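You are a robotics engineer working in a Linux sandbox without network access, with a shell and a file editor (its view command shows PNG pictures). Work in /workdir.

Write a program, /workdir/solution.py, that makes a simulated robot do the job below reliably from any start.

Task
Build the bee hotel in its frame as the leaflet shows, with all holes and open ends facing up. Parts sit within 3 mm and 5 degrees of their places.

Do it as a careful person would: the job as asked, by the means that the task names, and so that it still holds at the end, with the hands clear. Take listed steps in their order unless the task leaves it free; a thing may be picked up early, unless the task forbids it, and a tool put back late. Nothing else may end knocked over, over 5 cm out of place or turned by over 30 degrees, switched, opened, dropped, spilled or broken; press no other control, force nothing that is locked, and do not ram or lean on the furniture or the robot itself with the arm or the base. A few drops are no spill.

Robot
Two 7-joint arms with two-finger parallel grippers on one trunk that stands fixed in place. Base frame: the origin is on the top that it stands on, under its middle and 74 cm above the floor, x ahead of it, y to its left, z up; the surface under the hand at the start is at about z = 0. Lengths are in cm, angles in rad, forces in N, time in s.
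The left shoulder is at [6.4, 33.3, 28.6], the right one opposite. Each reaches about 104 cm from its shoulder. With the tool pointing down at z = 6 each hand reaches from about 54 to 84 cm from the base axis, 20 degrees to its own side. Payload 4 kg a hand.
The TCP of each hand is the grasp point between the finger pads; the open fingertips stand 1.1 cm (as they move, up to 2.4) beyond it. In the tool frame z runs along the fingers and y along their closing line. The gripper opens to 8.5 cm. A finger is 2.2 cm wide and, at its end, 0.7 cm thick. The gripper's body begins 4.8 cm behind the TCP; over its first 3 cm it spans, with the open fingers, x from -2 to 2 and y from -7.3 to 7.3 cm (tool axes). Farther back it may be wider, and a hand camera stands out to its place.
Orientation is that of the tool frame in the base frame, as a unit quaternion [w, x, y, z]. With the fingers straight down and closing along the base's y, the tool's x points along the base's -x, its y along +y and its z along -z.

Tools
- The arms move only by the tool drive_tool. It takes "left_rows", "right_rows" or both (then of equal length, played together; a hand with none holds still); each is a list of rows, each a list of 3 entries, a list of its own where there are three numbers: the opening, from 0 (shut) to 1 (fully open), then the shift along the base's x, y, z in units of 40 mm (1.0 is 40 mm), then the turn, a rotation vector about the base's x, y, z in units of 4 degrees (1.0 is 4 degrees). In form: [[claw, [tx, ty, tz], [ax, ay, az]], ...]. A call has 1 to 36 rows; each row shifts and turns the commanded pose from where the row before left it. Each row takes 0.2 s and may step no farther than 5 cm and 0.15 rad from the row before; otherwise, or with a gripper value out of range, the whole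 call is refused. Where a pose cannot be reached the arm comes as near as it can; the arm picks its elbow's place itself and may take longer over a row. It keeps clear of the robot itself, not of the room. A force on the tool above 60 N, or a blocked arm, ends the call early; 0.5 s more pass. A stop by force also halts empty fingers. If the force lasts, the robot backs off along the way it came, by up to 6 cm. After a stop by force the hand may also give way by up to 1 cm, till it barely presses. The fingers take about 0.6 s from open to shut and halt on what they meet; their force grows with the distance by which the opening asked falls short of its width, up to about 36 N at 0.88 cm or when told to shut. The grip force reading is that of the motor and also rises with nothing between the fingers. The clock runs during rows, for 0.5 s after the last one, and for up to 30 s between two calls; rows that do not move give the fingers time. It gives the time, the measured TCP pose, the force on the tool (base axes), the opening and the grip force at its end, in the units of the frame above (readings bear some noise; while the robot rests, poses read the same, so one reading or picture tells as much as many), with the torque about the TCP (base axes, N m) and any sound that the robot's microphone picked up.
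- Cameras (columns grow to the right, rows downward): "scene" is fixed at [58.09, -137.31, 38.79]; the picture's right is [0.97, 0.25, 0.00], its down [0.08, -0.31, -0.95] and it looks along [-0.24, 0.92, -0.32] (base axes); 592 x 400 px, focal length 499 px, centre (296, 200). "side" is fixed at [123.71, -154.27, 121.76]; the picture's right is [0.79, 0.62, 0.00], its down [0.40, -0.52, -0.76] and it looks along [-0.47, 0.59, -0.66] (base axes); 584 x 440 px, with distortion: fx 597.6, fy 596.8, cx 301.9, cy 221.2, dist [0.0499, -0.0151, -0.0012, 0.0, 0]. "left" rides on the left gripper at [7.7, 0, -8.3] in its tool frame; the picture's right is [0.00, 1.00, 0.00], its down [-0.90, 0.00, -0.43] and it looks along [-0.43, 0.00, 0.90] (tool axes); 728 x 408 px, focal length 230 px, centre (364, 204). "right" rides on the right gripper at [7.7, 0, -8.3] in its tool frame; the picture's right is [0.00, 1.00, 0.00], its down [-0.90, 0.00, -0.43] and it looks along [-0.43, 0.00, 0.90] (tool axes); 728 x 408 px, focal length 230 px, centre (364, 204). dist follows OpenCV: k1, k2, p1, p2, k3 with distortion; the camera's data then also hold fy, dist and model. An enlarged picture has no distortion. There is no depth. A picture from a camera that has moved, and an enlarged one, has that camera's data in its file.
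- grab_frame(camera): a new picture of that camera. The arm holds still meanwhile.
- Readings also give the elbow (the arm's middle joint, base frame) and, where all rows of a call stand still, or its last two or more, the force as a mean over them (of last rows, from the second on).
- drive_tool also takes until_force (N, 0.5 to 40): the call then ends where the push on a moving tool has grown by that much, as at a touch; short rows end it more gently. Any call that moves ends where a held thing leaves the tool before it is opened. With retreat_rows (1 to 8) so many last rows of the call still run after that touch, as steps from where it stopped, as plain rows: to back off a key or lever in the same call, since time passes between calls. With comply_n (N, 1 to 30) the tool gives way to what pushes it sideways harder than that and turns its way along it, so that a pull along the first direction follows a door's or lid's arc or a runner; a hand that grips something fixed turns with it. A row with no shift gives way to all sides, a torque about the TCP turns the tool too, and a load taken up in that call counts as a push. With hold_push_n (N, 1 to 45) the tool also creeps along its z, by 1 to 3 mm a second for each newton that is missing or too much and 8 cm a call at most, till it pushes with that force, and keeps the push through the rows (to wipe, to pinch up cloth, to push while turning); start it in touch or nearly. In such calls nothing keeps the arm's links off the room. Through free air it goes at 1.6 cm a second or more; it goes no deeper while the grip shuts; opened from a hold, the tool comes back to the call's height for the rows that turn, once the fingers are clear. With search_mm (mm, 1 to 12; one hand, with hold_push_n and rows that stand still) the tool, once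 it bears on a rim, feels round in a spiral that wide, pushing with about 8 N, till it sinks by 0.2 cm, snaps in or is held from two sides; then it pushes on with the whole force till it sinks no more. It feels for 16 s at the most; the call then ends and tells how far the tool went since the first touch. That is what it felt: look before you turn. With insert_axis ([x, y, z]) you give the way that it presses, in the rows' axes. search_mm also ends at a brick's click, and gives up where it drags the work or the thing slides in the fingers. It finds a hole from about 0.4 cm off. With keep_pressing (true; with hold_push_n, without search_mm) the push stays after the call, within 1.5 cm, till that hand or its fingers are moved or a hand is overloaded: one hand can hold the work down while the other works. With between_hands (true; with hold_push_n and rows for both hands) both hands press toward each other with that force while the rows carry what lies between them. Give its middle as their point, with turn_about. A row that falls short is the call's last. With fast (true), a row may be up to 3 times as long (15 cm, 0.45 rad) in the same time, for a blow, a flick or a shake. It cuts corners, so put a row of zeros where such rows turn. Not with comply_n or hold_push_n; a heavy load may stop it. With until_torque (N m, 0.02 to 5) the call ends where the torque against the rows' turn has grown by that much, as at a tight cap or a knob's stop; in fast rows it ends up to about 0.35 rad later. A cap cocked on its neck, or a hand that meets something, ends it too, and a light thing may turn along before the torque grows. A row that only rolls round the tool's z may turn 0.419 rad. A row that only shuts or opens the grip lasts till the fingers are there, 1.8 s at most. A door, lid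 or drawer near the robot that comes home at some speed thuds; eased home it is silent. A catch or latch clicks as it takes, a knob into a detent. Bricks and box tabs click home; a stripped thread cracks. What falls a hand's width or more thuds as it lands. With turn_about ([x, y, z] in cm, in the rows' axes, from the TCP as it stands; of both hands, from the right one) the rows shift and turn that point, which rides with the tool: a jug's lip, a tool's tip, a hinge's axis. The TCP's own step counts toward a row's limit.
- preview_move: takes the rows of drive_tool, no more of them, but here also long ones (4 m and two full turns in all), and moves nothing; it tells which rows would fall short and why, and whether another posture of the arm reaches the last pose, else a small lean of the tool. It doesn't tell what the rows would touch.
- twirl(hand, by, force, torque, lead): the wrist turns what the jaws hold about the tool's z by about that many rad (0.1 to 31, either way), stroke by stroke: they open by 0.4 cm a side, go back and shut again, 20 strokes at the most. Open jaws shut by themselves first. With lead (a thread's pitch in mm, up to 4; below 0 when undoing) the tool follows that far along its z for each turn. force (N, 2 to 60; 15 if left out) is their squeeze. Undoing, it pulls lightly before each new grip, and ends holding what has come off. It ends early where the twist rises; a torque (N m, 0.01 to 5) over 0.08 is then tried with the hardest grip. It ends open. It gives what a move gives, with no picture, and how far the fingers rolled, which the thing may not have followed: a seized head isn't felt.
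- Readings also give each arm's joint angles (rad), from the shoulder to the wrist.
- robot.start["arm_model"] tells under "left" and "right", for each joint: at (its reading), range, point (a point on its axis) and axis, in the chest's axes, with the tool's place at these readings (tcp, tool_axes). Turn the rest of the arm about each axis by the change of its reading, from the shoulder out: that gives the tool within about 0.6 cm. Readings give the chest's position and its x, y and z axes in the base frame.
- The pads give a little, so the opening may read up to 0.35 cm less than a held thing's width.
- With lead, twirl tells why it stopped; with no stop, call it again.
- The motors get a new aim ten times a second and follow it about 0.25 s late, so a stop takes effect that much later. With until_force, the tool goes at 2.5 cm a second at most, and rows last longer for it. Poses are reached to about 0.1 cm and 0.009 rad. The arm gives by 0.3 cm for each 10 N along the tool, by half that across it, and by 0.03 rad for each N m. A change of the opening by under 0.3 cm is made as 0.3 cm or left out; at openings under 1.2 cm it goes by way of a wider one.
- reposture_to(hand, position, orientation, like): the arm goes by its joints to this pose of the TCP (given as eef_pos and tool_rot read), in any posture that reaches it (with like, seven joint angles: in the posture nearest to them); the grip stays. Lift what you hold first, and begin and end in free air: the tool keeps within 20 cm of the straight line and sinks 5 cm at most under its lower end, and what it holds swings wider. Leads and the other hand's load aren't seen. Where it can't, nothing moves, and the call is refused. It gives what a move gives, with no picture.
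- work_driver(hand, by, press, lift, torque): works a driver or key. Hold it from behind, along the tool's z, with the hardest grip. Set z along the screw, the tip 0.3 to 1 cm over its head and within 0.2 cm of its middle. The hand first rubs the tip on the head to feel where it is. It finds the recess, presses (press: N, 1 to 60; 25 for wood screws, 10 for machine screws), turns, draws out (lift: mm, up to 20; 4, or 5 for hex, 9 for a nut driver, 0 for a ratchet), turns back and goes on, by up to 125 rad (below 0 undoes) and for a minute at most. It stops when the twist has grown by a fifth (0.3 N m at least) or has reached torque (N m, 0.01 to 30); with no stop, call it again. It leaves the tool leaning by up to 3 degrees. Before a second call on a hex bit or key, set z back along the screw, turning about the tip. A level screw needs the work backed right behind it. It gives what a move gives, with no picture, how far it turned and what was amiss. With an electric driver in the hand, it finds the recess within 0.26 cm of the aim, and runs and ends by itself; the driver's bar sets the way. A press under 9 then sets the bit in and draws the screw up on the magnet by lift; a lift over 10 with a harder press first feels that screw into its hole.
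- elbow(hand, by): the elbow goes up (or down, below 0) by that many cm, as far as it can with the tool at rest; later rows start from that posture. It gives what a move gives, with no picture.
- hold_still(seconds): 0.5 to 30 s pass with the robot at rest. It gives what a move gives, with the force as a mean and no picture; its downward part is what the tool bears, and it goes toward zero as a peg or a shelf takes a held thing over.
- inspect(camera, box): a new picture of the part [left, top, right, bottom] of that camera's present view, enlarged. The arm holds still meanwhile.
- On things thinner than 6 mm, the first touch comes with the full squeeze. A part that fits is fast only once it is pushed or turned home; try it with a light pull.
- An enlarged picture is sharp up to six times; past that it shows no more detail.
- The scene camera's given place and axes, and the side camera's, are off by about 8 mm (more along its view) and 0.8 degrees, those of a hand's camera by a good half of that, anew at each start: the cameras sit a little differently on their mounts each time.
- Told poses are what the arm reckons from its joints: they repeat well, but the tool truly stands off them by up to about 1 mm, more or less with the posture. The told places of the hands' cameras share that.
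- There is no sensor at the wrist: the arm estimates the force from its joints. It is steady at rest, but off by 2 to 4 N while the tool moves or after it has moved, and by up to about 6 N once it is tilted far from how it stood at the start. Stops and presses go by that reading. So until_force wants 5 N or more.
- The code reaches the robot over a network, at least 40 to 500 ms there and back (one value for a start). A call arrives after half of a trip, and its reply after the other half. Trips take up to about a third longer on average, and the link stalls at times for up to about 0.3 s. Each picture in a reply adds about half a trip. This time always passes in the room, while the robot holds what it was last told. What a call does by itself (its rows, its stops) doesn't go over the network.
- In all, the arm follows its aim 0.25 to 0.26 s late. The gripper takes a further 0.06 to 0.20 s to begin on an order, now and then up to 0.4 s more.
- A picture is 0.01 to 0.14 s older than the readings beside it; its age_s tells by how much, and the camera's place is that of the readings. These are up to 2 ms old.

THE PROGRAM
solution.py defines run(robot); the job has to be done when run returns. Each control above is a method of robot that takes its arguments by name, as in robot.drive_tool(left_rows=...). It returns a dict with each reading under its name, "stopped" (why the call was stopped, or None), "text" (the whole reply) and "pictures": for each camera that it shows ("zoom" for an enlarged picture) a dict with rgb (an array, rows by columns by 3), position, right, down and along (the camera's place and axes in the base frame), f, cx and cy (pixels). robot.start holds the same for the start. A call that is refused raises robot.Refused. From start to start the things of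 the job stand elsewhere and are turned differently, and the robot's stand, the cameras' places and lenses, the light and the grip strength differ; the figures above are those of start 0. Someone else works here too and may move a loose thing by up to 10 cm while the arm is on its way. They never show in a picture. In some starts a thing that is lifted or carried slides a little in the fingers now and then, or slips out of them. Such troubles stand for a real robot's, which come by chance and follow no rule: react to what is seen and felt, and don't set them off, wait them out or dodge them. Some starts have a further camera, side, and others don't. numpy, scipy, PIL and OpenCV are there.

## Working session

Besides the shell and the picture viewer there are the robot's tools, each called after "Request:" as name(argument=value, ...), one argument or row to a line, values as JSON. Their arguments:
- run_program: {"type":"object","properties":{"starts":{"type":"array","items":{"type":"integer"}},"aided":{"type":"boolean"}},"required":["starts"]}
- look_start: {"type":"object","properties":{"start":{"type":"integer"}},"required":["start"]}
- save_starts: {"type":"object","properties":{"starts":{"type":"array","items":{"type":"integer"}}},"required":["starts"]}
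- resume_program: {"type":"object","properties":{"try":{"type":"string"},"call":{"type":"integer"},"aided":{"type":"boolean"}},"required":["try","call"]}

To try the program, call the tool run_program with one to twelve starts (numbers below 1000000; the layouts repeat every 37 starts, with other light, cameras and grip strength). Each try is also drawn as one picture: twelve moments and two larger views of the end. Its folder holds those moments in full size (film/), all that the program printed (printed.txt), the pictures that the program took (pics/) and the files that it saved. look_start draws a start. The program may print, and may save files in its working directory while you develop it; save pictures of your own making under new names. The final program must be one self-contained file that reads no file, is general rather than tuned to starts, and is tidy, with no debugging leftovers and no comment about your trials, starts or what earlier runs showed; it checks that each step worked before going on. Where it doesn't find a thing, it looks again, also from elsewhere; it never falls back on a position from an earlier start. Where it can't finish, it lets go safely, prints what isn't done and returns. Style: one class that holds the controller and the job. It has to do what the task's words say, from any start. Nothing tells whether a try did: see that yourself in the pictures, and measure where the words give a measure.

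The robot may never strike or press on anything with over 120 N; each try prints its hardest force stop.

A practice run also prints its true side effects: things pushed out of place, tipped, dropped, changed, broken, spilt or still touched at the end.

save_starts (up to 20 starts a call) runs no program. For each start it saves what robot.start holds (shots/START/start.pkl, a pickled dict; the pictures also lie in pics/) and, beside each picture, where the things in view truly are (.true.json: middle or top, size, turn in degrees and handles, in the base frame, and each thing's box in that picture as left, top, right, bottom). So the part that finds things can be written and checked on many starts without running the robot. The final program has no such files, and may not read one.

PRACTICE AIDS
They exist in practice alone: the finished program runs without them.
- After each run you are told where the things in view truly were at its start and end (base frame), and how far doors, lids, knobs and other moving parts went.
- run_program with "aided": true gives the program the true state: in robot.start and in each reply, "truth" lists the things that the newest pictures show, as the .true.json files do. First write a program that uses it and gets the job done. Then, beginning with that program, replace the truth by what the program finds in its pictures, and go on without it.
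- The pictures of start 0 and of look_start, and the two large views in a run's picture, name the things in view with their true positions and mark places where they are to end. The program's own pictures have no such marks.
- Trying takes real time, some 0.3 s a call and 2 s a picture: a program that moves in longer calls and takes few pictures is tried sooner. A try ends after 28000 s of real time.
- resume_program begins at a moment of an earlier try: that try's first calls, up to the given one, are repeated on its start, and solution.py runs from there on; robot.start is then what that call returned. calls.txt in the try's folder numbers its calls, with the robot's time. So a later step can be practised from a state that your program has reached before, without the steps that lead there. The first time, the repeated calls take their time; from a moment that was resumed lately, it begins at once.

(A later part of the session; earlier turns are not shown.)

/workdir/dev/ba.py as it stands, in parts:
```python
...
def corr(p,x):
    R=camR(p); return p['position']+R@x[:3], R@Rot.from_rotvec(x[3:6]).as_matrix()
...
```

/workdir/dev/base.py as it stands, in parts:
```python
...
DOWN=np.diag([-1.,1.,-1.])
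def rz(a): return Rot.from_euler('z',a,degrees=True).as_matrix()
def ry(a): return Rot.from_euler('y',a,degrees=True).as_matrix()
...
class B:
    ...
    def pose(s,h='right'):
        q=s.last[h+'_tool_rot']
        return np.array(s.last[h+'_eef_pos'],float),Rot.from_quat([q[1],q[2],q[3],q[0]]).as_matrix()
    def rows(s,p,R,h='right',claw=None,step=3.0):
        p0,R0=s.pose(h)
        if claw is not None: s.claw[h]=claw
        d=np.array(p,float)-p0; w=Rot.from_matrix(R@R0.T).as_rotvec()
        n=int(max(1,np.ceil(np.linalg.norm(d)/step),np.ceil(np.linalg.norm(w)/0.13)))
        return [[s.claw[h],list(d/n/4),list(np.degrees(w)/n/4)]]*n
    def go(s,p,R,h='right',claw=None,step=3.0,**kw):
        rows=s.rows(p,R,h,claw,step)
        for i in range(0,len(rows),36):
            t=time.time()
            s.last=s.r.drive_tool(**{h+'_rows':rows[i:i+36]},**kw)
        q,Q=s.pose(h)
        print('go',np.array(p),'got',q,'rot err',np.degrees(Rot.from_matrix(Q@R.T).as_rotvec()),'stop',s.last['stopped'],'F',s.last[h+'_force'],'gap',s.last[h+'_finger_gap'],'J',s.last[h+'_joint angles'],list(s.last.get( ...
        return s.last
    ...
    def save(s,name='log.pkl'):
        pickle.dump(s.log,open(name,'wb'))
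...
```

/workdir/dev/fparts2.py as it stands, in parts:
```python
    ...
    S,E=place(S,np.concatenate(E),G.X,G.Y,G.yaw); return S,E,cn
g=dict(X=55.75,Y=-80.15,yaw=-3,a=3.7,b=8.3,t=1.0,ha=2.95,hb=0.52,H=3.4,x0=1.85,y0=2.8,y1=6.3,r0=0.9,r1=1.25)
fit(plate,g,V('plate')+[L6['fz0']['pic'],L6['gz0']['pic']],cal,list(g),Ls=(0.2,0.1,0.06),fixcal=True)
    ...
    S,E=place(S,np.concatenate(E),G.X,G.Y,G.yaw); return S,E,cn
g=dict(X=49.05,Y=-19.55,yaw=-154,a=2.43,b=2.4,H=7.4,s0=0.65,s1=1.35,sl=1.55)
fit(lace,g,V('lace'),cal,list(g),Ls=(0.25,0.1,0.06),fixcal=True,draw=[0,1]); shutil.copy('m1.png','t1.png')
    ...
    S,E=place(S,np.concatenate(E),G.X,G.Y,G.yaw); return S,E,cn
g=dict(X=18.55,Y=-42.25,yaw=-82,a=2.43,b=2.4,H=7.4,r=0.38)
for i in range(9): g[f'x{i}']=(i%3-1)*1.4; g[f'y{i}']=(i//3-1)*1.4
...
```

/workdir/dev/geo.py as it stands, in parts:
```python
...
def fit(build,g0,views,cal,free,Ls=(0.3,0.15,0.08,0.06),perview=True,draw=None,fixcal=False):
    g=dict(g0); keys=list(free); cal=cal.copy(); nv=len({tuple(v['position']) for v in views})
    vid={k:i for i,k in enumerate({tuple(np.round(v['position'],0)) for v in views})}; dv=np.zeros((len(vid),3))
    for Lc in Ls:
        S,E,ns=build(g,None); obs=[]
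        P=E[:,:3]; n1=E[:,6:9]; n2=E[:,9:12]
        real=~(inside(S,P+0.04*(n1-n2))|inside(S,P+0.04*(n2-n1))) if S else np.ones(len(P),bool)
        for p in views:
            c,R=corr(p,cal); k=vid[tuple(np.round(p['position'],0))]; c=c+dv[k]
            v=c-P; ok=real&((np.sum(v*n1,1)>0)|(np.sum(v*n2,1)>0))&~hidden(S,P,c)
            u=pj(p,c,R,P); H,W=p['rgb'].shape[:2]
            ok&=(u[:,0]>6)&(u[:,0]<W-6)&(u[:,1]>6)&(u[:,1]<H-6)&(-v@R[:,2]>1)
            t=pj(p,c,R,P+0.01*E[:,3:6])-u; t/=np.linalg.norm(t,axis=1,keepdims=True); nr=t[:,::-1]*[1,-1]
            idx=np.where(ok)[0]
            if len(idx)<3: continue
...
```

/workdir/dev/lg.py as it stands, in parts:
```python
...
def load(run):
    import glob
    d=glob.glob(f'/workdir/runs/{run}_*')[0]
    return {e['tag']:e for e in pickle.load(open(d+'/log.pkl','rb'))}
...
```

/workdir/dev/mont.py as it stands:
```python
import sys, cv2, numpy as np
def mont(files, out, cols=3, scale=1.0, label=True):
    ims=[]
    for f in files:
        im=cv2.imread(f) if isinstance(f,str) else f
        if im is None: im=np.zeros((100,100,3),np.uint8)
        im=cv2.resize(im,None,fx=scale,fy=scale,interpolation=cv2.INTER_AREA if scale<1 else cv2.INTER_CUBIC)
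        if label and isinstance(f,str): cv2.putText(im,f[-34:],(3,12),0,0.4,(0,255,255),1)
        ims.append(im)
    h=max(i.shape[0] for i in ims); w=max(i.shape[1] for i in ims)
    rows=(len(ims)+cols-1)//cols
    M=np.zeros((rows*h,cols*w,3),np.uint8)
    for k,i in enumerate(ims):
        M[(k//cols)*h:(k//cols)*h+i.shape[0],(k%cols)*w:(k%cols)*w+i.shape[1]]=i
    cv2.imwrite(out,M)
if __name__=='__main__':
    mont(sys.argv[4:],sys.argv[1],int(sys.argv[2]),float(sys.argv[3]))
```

View /workdir/dev/m1.png

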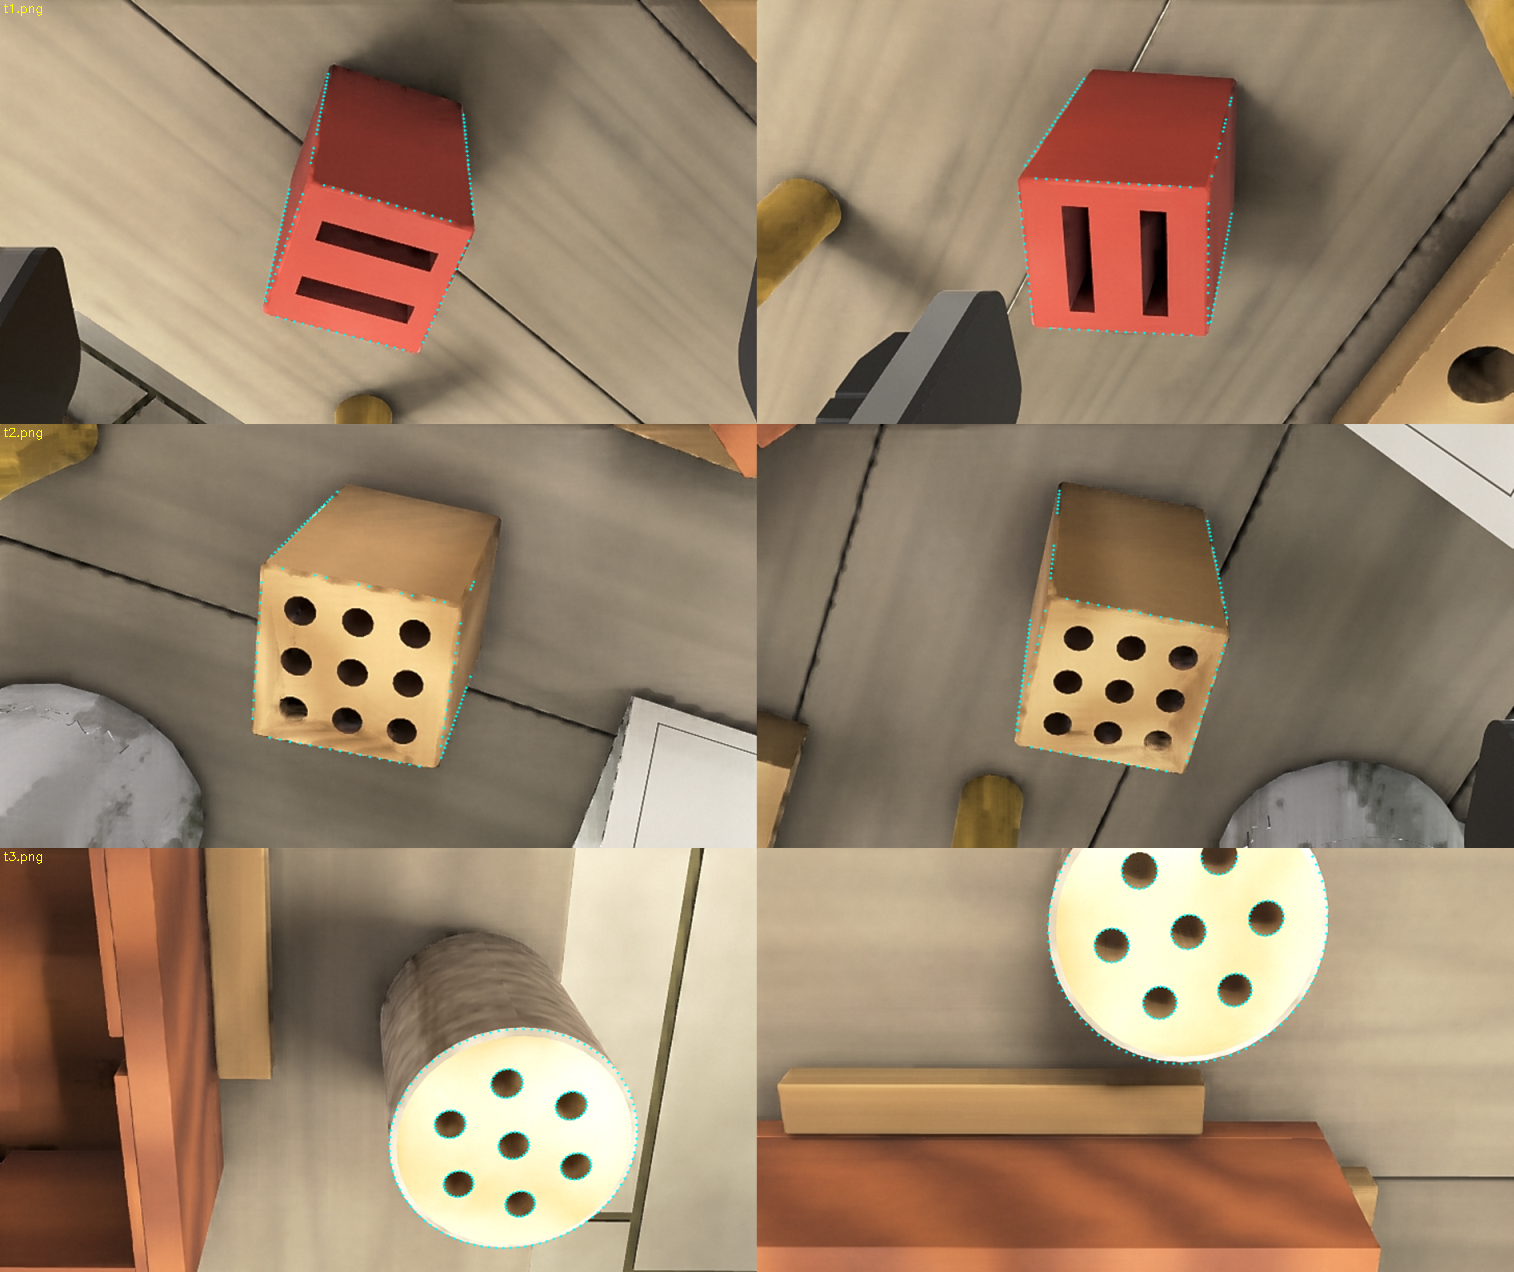

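```bash
cd /workdir/dev; python3 - <<'EOF'
import numpy as np
cal=np.load('cal0.npy'); cal[3:]=np.radians([-0.32,0.305,-0.087]); cal[:3]+=0.27*np.array([0,0.4305,-0.9026]); np.save('cal0c.npy',cal); print(cal)
EOF
sed -i 's/real=~(inside(S,P+0.04\*(n1-n2))|inside(S,P+0.04\*(n2-n1))) if S else np.ones(len(P),bool)/real=~(inside(S,P+0.04*(n1-n2))|inside(S,P+0.04*(n2-n1)))|inside(S,P+0.04*(n1-n2))\&inside(S,P-0.04*(n1+n2))\&bool(g.get("holes",0)) if S else np.ones(len(P),bool)/' geo.py
sed -i "s/cal=np.load('\/workdir\/dev\/cal0.npy'); cal\[3:\]=.*/cal=np.load('cal0c.npy')/; s/g=dict(X=55.75/g=dict(holes=1,X=55.75/; s/g=dict(X=49.05/g=dict(holes=1,X=49.1/; s/g=dict(X=18.55/g=dict(holes=1,X=18.55/" fparts2.py
python3 fparts2.py | grep -v -e med -e '^ *\[\[' -e '^ \['
cat > fpad.py <<'EOF'
from geo import *
L=load('008'); cal=np.load('cal0c.npy')
M=np.array([[0,-0.9026,-0.4305],[1,0,0],[0,-0.4305,0.9026]]); t=np.array([7.79,-0.075,-8.335])
ims=[]
for k in('gap1','gap0.62','gap0.3','gap0.12'):
    p=dict(L[k]['pic']); p.update(position=t,right=M[:,0],down=M[:,1],along=M[:,2]); c,R=corr(p,cal)
    # ortho onto plane x=1.1 (side of the pads)
    Z,Y=np.meshgrid(np.arange(3.5,-7.5,-0.02),np.arange(-1,8,0.02),indexing='ij')
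    q=(np.stack([np.full_like(Z,1.1),Y,Z],-1)-c)@R
    im=cv2.remap(p['rgb'],(p['cx']+p['f']*q[...,0]/q[...,2]-0.5).astype('f4'),(p['cy']+p['f']*q[...,1]/q[...,2]-0.5).astype('f4'),cv2.INTER_CUBIC)[:,:,::-1]
    im=(255*(im/255)**0.55).astype('u1').copy()
    for z in range(-7,4): cv2.line(im,(0,int((3.5-z)/0.02)),(450,int((3.5-z)/0.02)),(0,255,255),1); cv2.putText(im,str(z),(2,int((3.5-z)/0.02)-2),0,0.4,(0,0,255))
    for y in range(0,8): cv2.line(im,(int((y+1)/0.02),0),(int((y+1)/0.02),550),(0,255,255),1); cv2.putText(im,str(y),(int((y+1)/0.02)+2,12),0,0.4,(0,0,255))
    ims.append(im)
L=load('007')
for k in('s1','s0.6','s0.3','s0.1'):
    p=L[k]['pic']; c,R=corr(p,np.zeros(6))
    Z,Y=np.meshgrid(np.arange(38,14,-0.04),np.arange(35.5,53.5,0.04),indexing='ij')
    q=(np.stack([Y,np.full_like(Z,-31.5),Z],-1)-c)@R
    im=cv2.remap(p['rgb'],(p['cx']+p['f']*q[...,0]/q[...,2]-0.5).astype('f4'),(p['cy']+p['f']*q[...,1]/q[...,2]-0.5).astype('f4'),cv2.INTER_CUBIC)[:,:,::-1]
    im=(255*(im/255)**0.6).astype('u1').copy()
    for z in range(0,600,50): cv2.line(im,(0,z),(450,z),(0,255,255),1)
    for z in range(0,450,50): cv2.line(im,(z,0),(z,600),(0,255,255),1)
    ims.append(im)
mont(ims,'m1.png',4)
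EOF
python3 fpad.py
```

```text
[ 0.10546538 -0.1211614   0.34868113 -0.00558505  0.00532325 -0.00151844]
{'holes': 1.0, 'X': 55.728, 'Y': -80.174, 'yaw': -3.117, 'a': 3.695, 'b': 8.352, 't': 1.0, 'ha': 2.945, 'hb': 0.571, 'H': 3.351, 'x0': 1.856, 'y0': 2.81, 'y1': 6.323, 'r0': 0.911, 'r1': 1.262}
{'holes': 1.0, 'X': 49.133, 'Y': -19.547, 'yaw': -154.004, 'a': 2.42, 'b': 2.393, 'H': 7.423, 's0': 0.661, 's1': 1.348, 'sl': 1.7}
{'holes': 1.0, 'X': 18.556, 'Y': -42.258, 'yaw': -82.537, 'a': 2.418, 'b': 2.39, 'H': 7.377, 'r': 0.38, 'x0': -1.45, 'y0': -1.443, 'x1': -0.049, 'y1': -1.445, 'x2': 1.357, 'y2': -1.439, 'x3': -1.46, 'y3': -0.043, 'x4': -0.055, 'y4': -0.038, 'x5': 1.351, 'y5': -0.033, 'x6': -1.467, 'y6': 1.361, 'x7': -0.061, 'y7': 1.368, 'x8': 1.345, 'y8': 1.374}
{'X': 42.288, 'Y': -29.871, 'ro': 1.101, 'ri': 0.869, 'H': 8.928}
{'X': 35.031, 'Y': -23.704, 'ro': 0.751, 'ri': 0.52, 'H': 8.919}
[ 60.539 -53.728   7.905]
{'X': 60.542, 'Y': -53.736, 'H': 7.855, 'ro': 2.687, 'r': 0.332, 'x6': 0.024, 'y6': -0.018, 'x0': -0.242, 'y0': 1.46, 'x1': 1.172, 'y1': 0.951, 'x2': 1.439, 'y2': -0.53, 'x3': 0.29, 'y3': -1.499, 'x4': -1.126, 'y4': -0.989, 'x5': -1.392, 'y5': 0.492}
[(np.float64(1.48), np.float64(99.4)), (np.float64(1.51), np.float64(39.1)), (np.float64(1.534), np.float64(-20.2)), (np.float64(1.527), np.float64(-79.1)), (np.float64(1.499), np.float64(-138.7)), (np.float64(1.477), np.float64(160.5)), (np.float64(0.03), np.float64(-37.6))]
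```

View /workdir/dev/m1.png

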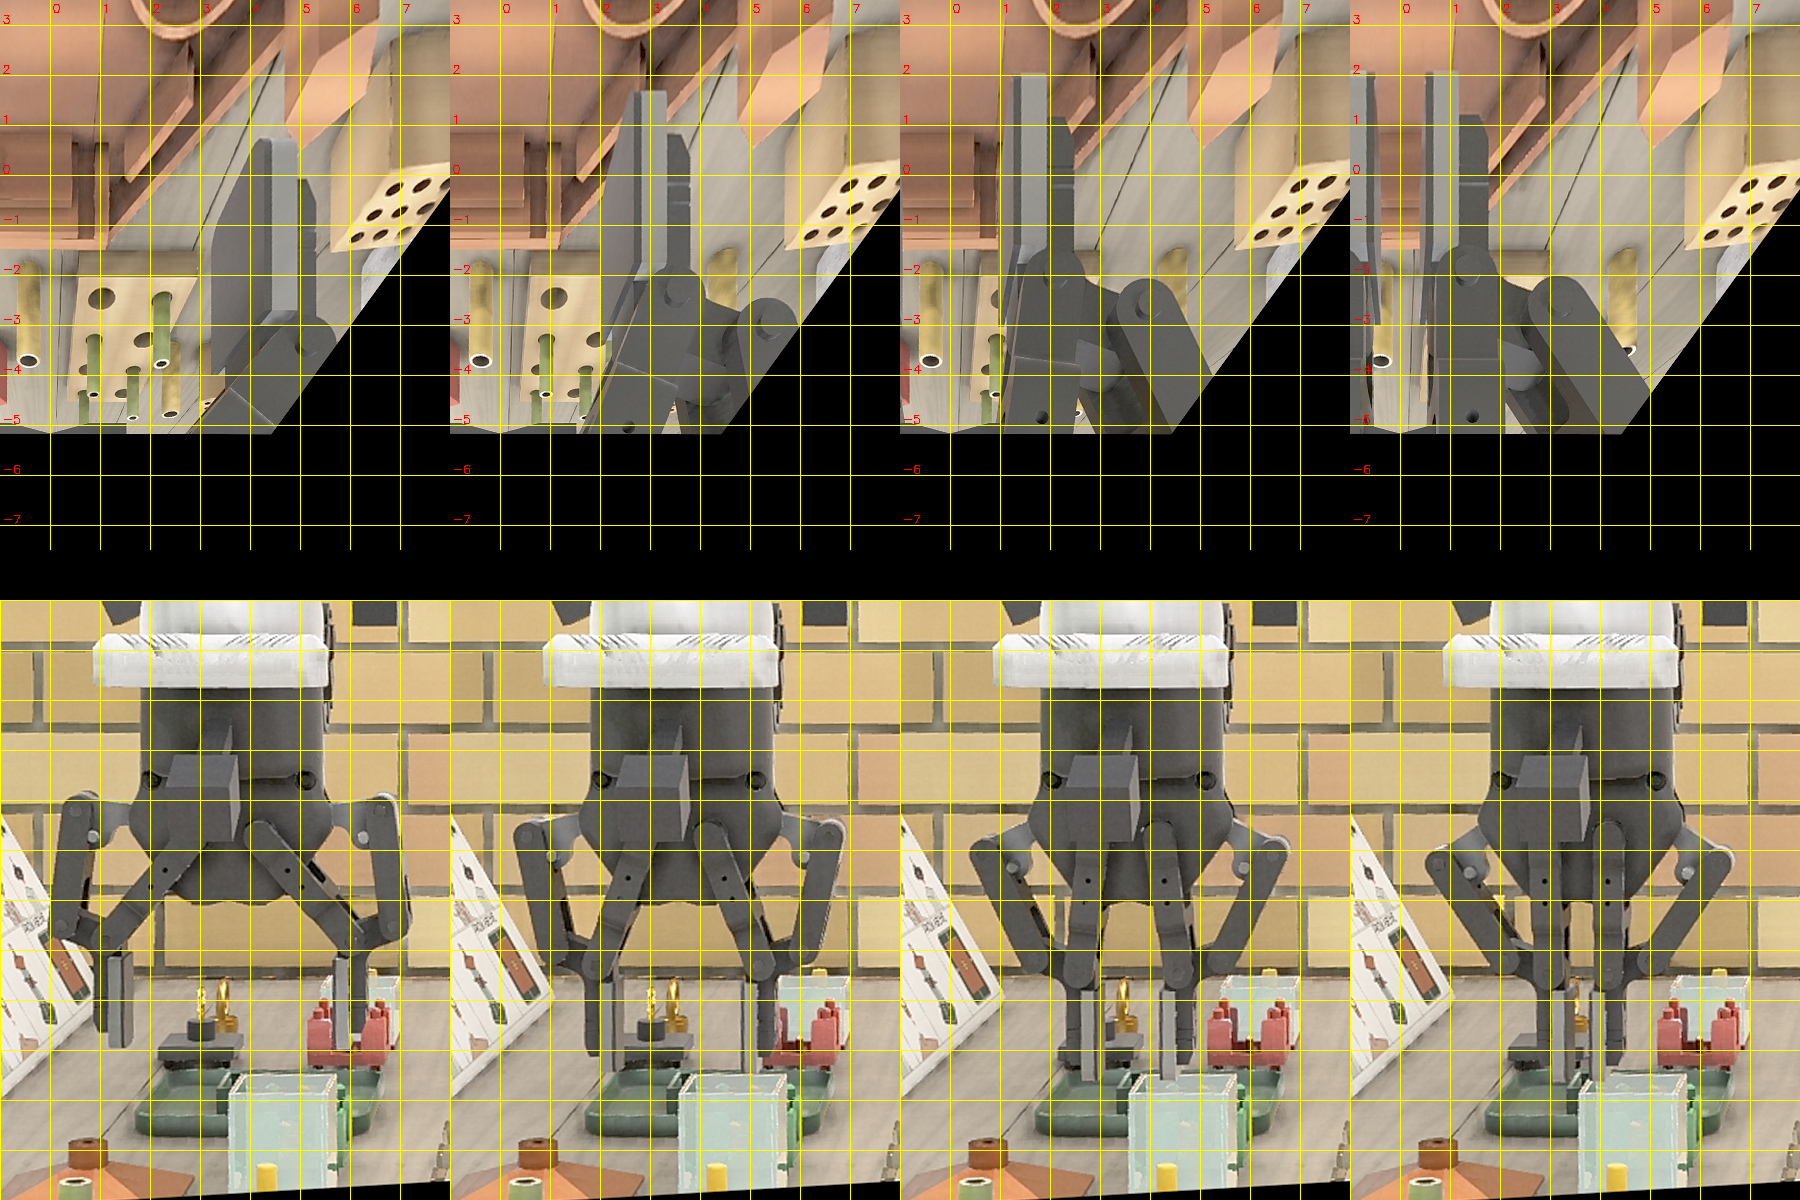

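```bash
cd /workdir; cat dev/base.py > solution.py; cat >> solution.py <<'EOF'
def run(robot):
    b=B(robot)
    b.go([42,30,40],DOWN,h='left')
    def tgt(r,az,z,lean,rel=180):
        a=np.radians(az); return np.array([6+r*np.cos(a),-33+r*np.sin(a),z]), rz(az+rel)@ry(-lean)@DOWN
    def prev(seq):
        p0,R0=b.pose(); rows=[]
        for p,R in seq:
            rows.append([0.45,list((p-p0)/4),list(np.degrees(Rot.from_matrix(R@R0.T).as_rotvec())/4)]); p0,R0=p,R
        r=robot.preview_move(right_rows=rows); return r['text'][:230]
    for az in (0,-98,90):
        for a in np.linspace(0,az,4)[1:]: b.go(*tgt(34,a,24,0))
        for r,leans in((7.8,(30,35,40,45,55)),(11,(22,26,30,35)),(15,(12,16,20)),(19,(4,8,12)),(22,(0,4)),(24,(0,))):
            for lean in leans:
                print(az,r,lean,prev([tgt(30,az,24,lean),tgt(r+6,az,18,lean),tgt(r+1,az,9,lean)]))
        for a in np.linspace(az,0,4)[1:]: b.go(*tgt(34,a,24,0))
    for r in(70,71,72,73): print(r,prev([tgt(60,-45,12,0),tgt(r,-45,3.8,0)]))
    print(robot.preview_move(right_rows=[[1,[0,0,0],[0,0,0]]]))
EOF
```

```text
(no output)
```

Request:
run_program(
  starts=[0],
)

```text
start 0: the program ran to its end; ended at 61 s after 78 calls; force stops 0; side effects: none; picture: runs/009_start0/film.png
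truly, at the start (base frame, cm): grooved shelf board middle [41.5, -79.0, 3.6], turned 90.0 degrees; plain shelf board middle [36.5, -79.0, 3.6], turned 90.0 degrees; divider board middle [46.5, -83.7, 3.6], turned 90.0 degrees; drilled block middle [17.6, -18.2, 3.7], turned 24.0 degrees; roof board middle [31.5, -79.0, 5.0], turned 90.0 degrees; divider board middle [46.5, -74.3, 3.6], turned 90.0 degrees; drilled block middle [18.5, -42.2, 3.7], turned -82.0 degrees; roof board middle [26.5, -79.0, 5.0], turned 90.0 degrees; lacewing block middle [49.0, -19.5, 3.7], turned -154.0 degrees; cane plate middle [55.7, -80.1, 1.7], turned 87.0 degrees; thick bamboo cane middle [42.2, -29.8, 4.5], turned -79.0 degrees; thin bamboo cane middle [29.0, -29.5, 4.5], turned 90.0 degrees; thin bamboo cane middle [35.0, -23.7, 4.5], turned 90.0 degrees; thick bamboo cane middle [24.3, -19.0, 4.5], turned -38.0 degrees; thick bamboo cane middle [58.9, -10.7, 4.5], turned 53.0 degrees; thin bamboo cane middle [29.0, -17.9, 4.5], turned 90.0 degrees
truly, at the end (base frame, cm): grooved shelf board middle [41.5, -79.0, 3.6], turned 90.0 degrees; plain shelf board middle [36.5, -79.0, 3.6], turned 90.0 degrees; divider board middle [46.5, -83.7, 3.6], turned 90.0 degrees; drilled block middle [17.6, -18.2, 3.7], turned 24.0 degrees; roof board middle [31.5, -79.0, 5.0], turned 90.0 degrees; divider board middle [46.5, -74.3, 3.6], turned 90.0 degrees; drilled block middle [18.5, -42.2, 3.7], turned -82.0 degrees; roof board middle [26.5, -79.0, 5.0], turned 90.0 degrees; lacewing block middle [49.0, -19.5, 3.7], turned -154.0 degrees; cane plate middle [55.7, -80.1, 1.7], turned 87.0 degrees; thick bamboo cane middle [42.2, -29.8, 4.5], turned -79.0 degrees; thin bamboo cane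 middle [29.0, -29.5, 4.5], turned 90.0 degrees; thin bamboo cane middle [35.0, -23.7, 4.5], turned 90.0 degrees; thick bamboo cane middle [24.3, -19.0, 4.5], turned -38.0 degrees; thick bamboo cane middle [58.9, -10.7, 4.5], turned 53.0 degrees; thin bamboo cane middle [29.0, -17.9, 4.5], turned 90.0 degrees
 every row is in reach
-98 24 0 every row is in reach
go [ 20.19  -63.898  24.   ] got [ 20.22 -63.94  23.94] rot err [ 0.     0.    -0.268] stop None F [2.4, -2.4, -3.5] gap 8.53 J [-0.726, 0.159, 0.485, 1.934, -0.084, 1.068, 0.101] [] t 35.8 2.9
go [ 34.622 -51.352  24.   ] got [ 34.62 -51.28  23.96] rot err [-0.078  0.142  0.036] stop None F [-1.7, -2.1, -2.7] gap 8.53 J [-0.386, 0.152, 0.213, 1.929, -0.033, 1.066, 0.044] [] t 38.0 2.0
go [ 40. -33.  24.] got [ 40.01 -33.11  24.03] rot err [0.115 0.115 0.115] stop None F [-1.4, -2.9, -2.9] gap 8.53 J [-0.058, 0.157, -0.056, 1.916, 0.007, 1.07, 0.0] [] t 41.0 2.7
go [ 35.445 -16.     24.   ] got [ 35.45 -15.95  23.95] rot err [-0.14   0.081 -0.093] stop None F [0.1, -4.5, -0.7] gap 8.53 J [0.26, 0.173, -0.304, 1.911, 0.061, 1.068, -0.068] [] t 43.0 1.9
go [23.    -3.555 24.   ] got [23.06 -3.57 24.04] rot err [0.198 0.115 0.101] stop None F [-1.0, -2.7, -2.5] gap 8.53 J [0.574, 0.192, -0.545, 1.906, 0.11, 1.07, -0.113] [] t 45.1 2.0
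go [ 6.  1. 24.] got [ 6.02  0.99 23.94] rot err [ 0.081 -0.243  0.   ] stop None F [-0.2, -3.9, -2.0] gap 8.53 J [0.927, 0.229, -0.77, 1.904, 0.183, 1.077, -0.199] [] t 47.1 1.7
90 7.8 30 every row is in reach
90 7.8 35 every row is in reach
90 7.8 40 every row is in reach
90 7.8 45 every row is in reach
90 7.8 55 every row is in reach
90 11 22 every row is in reach
90 11 26 every row is in reach
90 11 30 every row is in reach
90 11 35 every row is in reach
90 15 12 every row is in reach
90 15 16 every row is in reach
90 15 20 every row is in reach
90 19 4 every row is in reach
90 19 8 every row is in reach
90 19 12 every row is in reach
90 22 0 every row is in reach
90 22 4 every row is in reach
90 24 0 every row is in reach
go [23.    -3.555 24.   ] got [23.04 -3.48 24.06] rot err [0.084 0.313 0.257] stop None F [-1.4, -1.7, -0.8] gap 8.53 J [0.578, 0.195, -0.541, 1.902, 0.108, 1.073, -0.112] [] t 55.5 2.5
go [ 35.445 -16.     24.   ] got [ 35.51 -16.05  23.96] rot err [ 0.221  0.059 -0.344] stop None F [-0.2, -2.3, -3.9] gap 8.53 J [0.258, 0.169, -0.297, 1.913, 0.054, 1.065, -0.059] [] t 57.5 1.8
go [ 40. -33.  24.] got [ 40.   -33.04  24.02] rot err [-0.229 -0.115  0.   ] stop None F [0.2, -2.9, -1.6] gap 8.53 J [-0.044, 0.154, -0.047, 1.922, 0.012, 1.065, -0.009] [] t 59.5 1.5
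70 every row is in reach
71 every row is in reach
72 every row is in reach
73 every row is in reach
{'stopped': None, 'text': 'every row is in reach', 'every row is in reach': '', 'pictures': {}}
```

```bash
cd /workdir; grep -v '^go' runs/009_start0/printed.txt | cut -c1-210; python3 dev/mont.py dev/m1.png 2 1.2 shots/14/pics/000_{scene,side}.png shots/4/pics/000_side.png shots/3/pics/000_side.png
```

```text
0 7.8 30 every row is in reach
0 7.8 35 every row is in reach
0 7.8 40 every row is in reach
0 7.8 45 every row is in reach
0 7.8 55 every row is in reach
0 11 22 every row is in reach
0 11 26 every row is in reach
0 11 30 every row is in reach
0 11 35 every row is in reach
0 15 12 every row is in reach
0 15 16 every row is in reach
0 15 20 every row is in reach
0 19 4 every row is in reach
0 19 8 every row is in reach
0 19 12 every row is in reach
0 22 0 every row is in reach
0 22 4 every row is in reach
0 24 0 every row is in reach
-98 7.8 30 every row is in reach
-98 7.8 35 every row is in reach
-98 7.8 40 every row is in reach
-98 7.8 45 every row is in reach
-98 7.8 55 every row is in reach
-98 11 22 every row is in reach
-98 11 26 every row is in reach
-98 11 30 every row is in reach
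-98 11 35 every row is in reach
-98 15 12 every row is in reach
-98 15 16 every row is in reach
-98 15 20 every row is in reach
-98 19 4 every row is in reach
-98 19 8 every row is in reach
-98 19 12 every row is in reach
-98 22 0 every row is in reach
-98 22 4 every row is in reach
-98 24 0 every row is in reach
90 7.8 30 every row is in reach
90 7.8 35 every row is in reach
90 7.8 40 every row is in reach
90 7.8 45 every row is in reach
90 7.8 55 every row is in reach
90 11 22 every row is in reach
90 11 26 every row is in reach
90 11 30 every row is in reach
90 11 35 every row is in reach
90 15 12 every row is in reach
90 15 16 every row is in reach
90 15 20 every row is in reach
90 19 4 every row is in reach
90 19 8 every row is in reach
90 19 12 every row is in reach
90 22 0 every row is in reach
90 22 4 every row is in reach
90 24 0 every row is in reach
70 every row is in reach
71 every row is in reach
72 every row is in reach
73 every row is in reach
{'stopped': None, 'text': 'every row is in reach', 'every row is in reach': '', 'pictures': {}}
```

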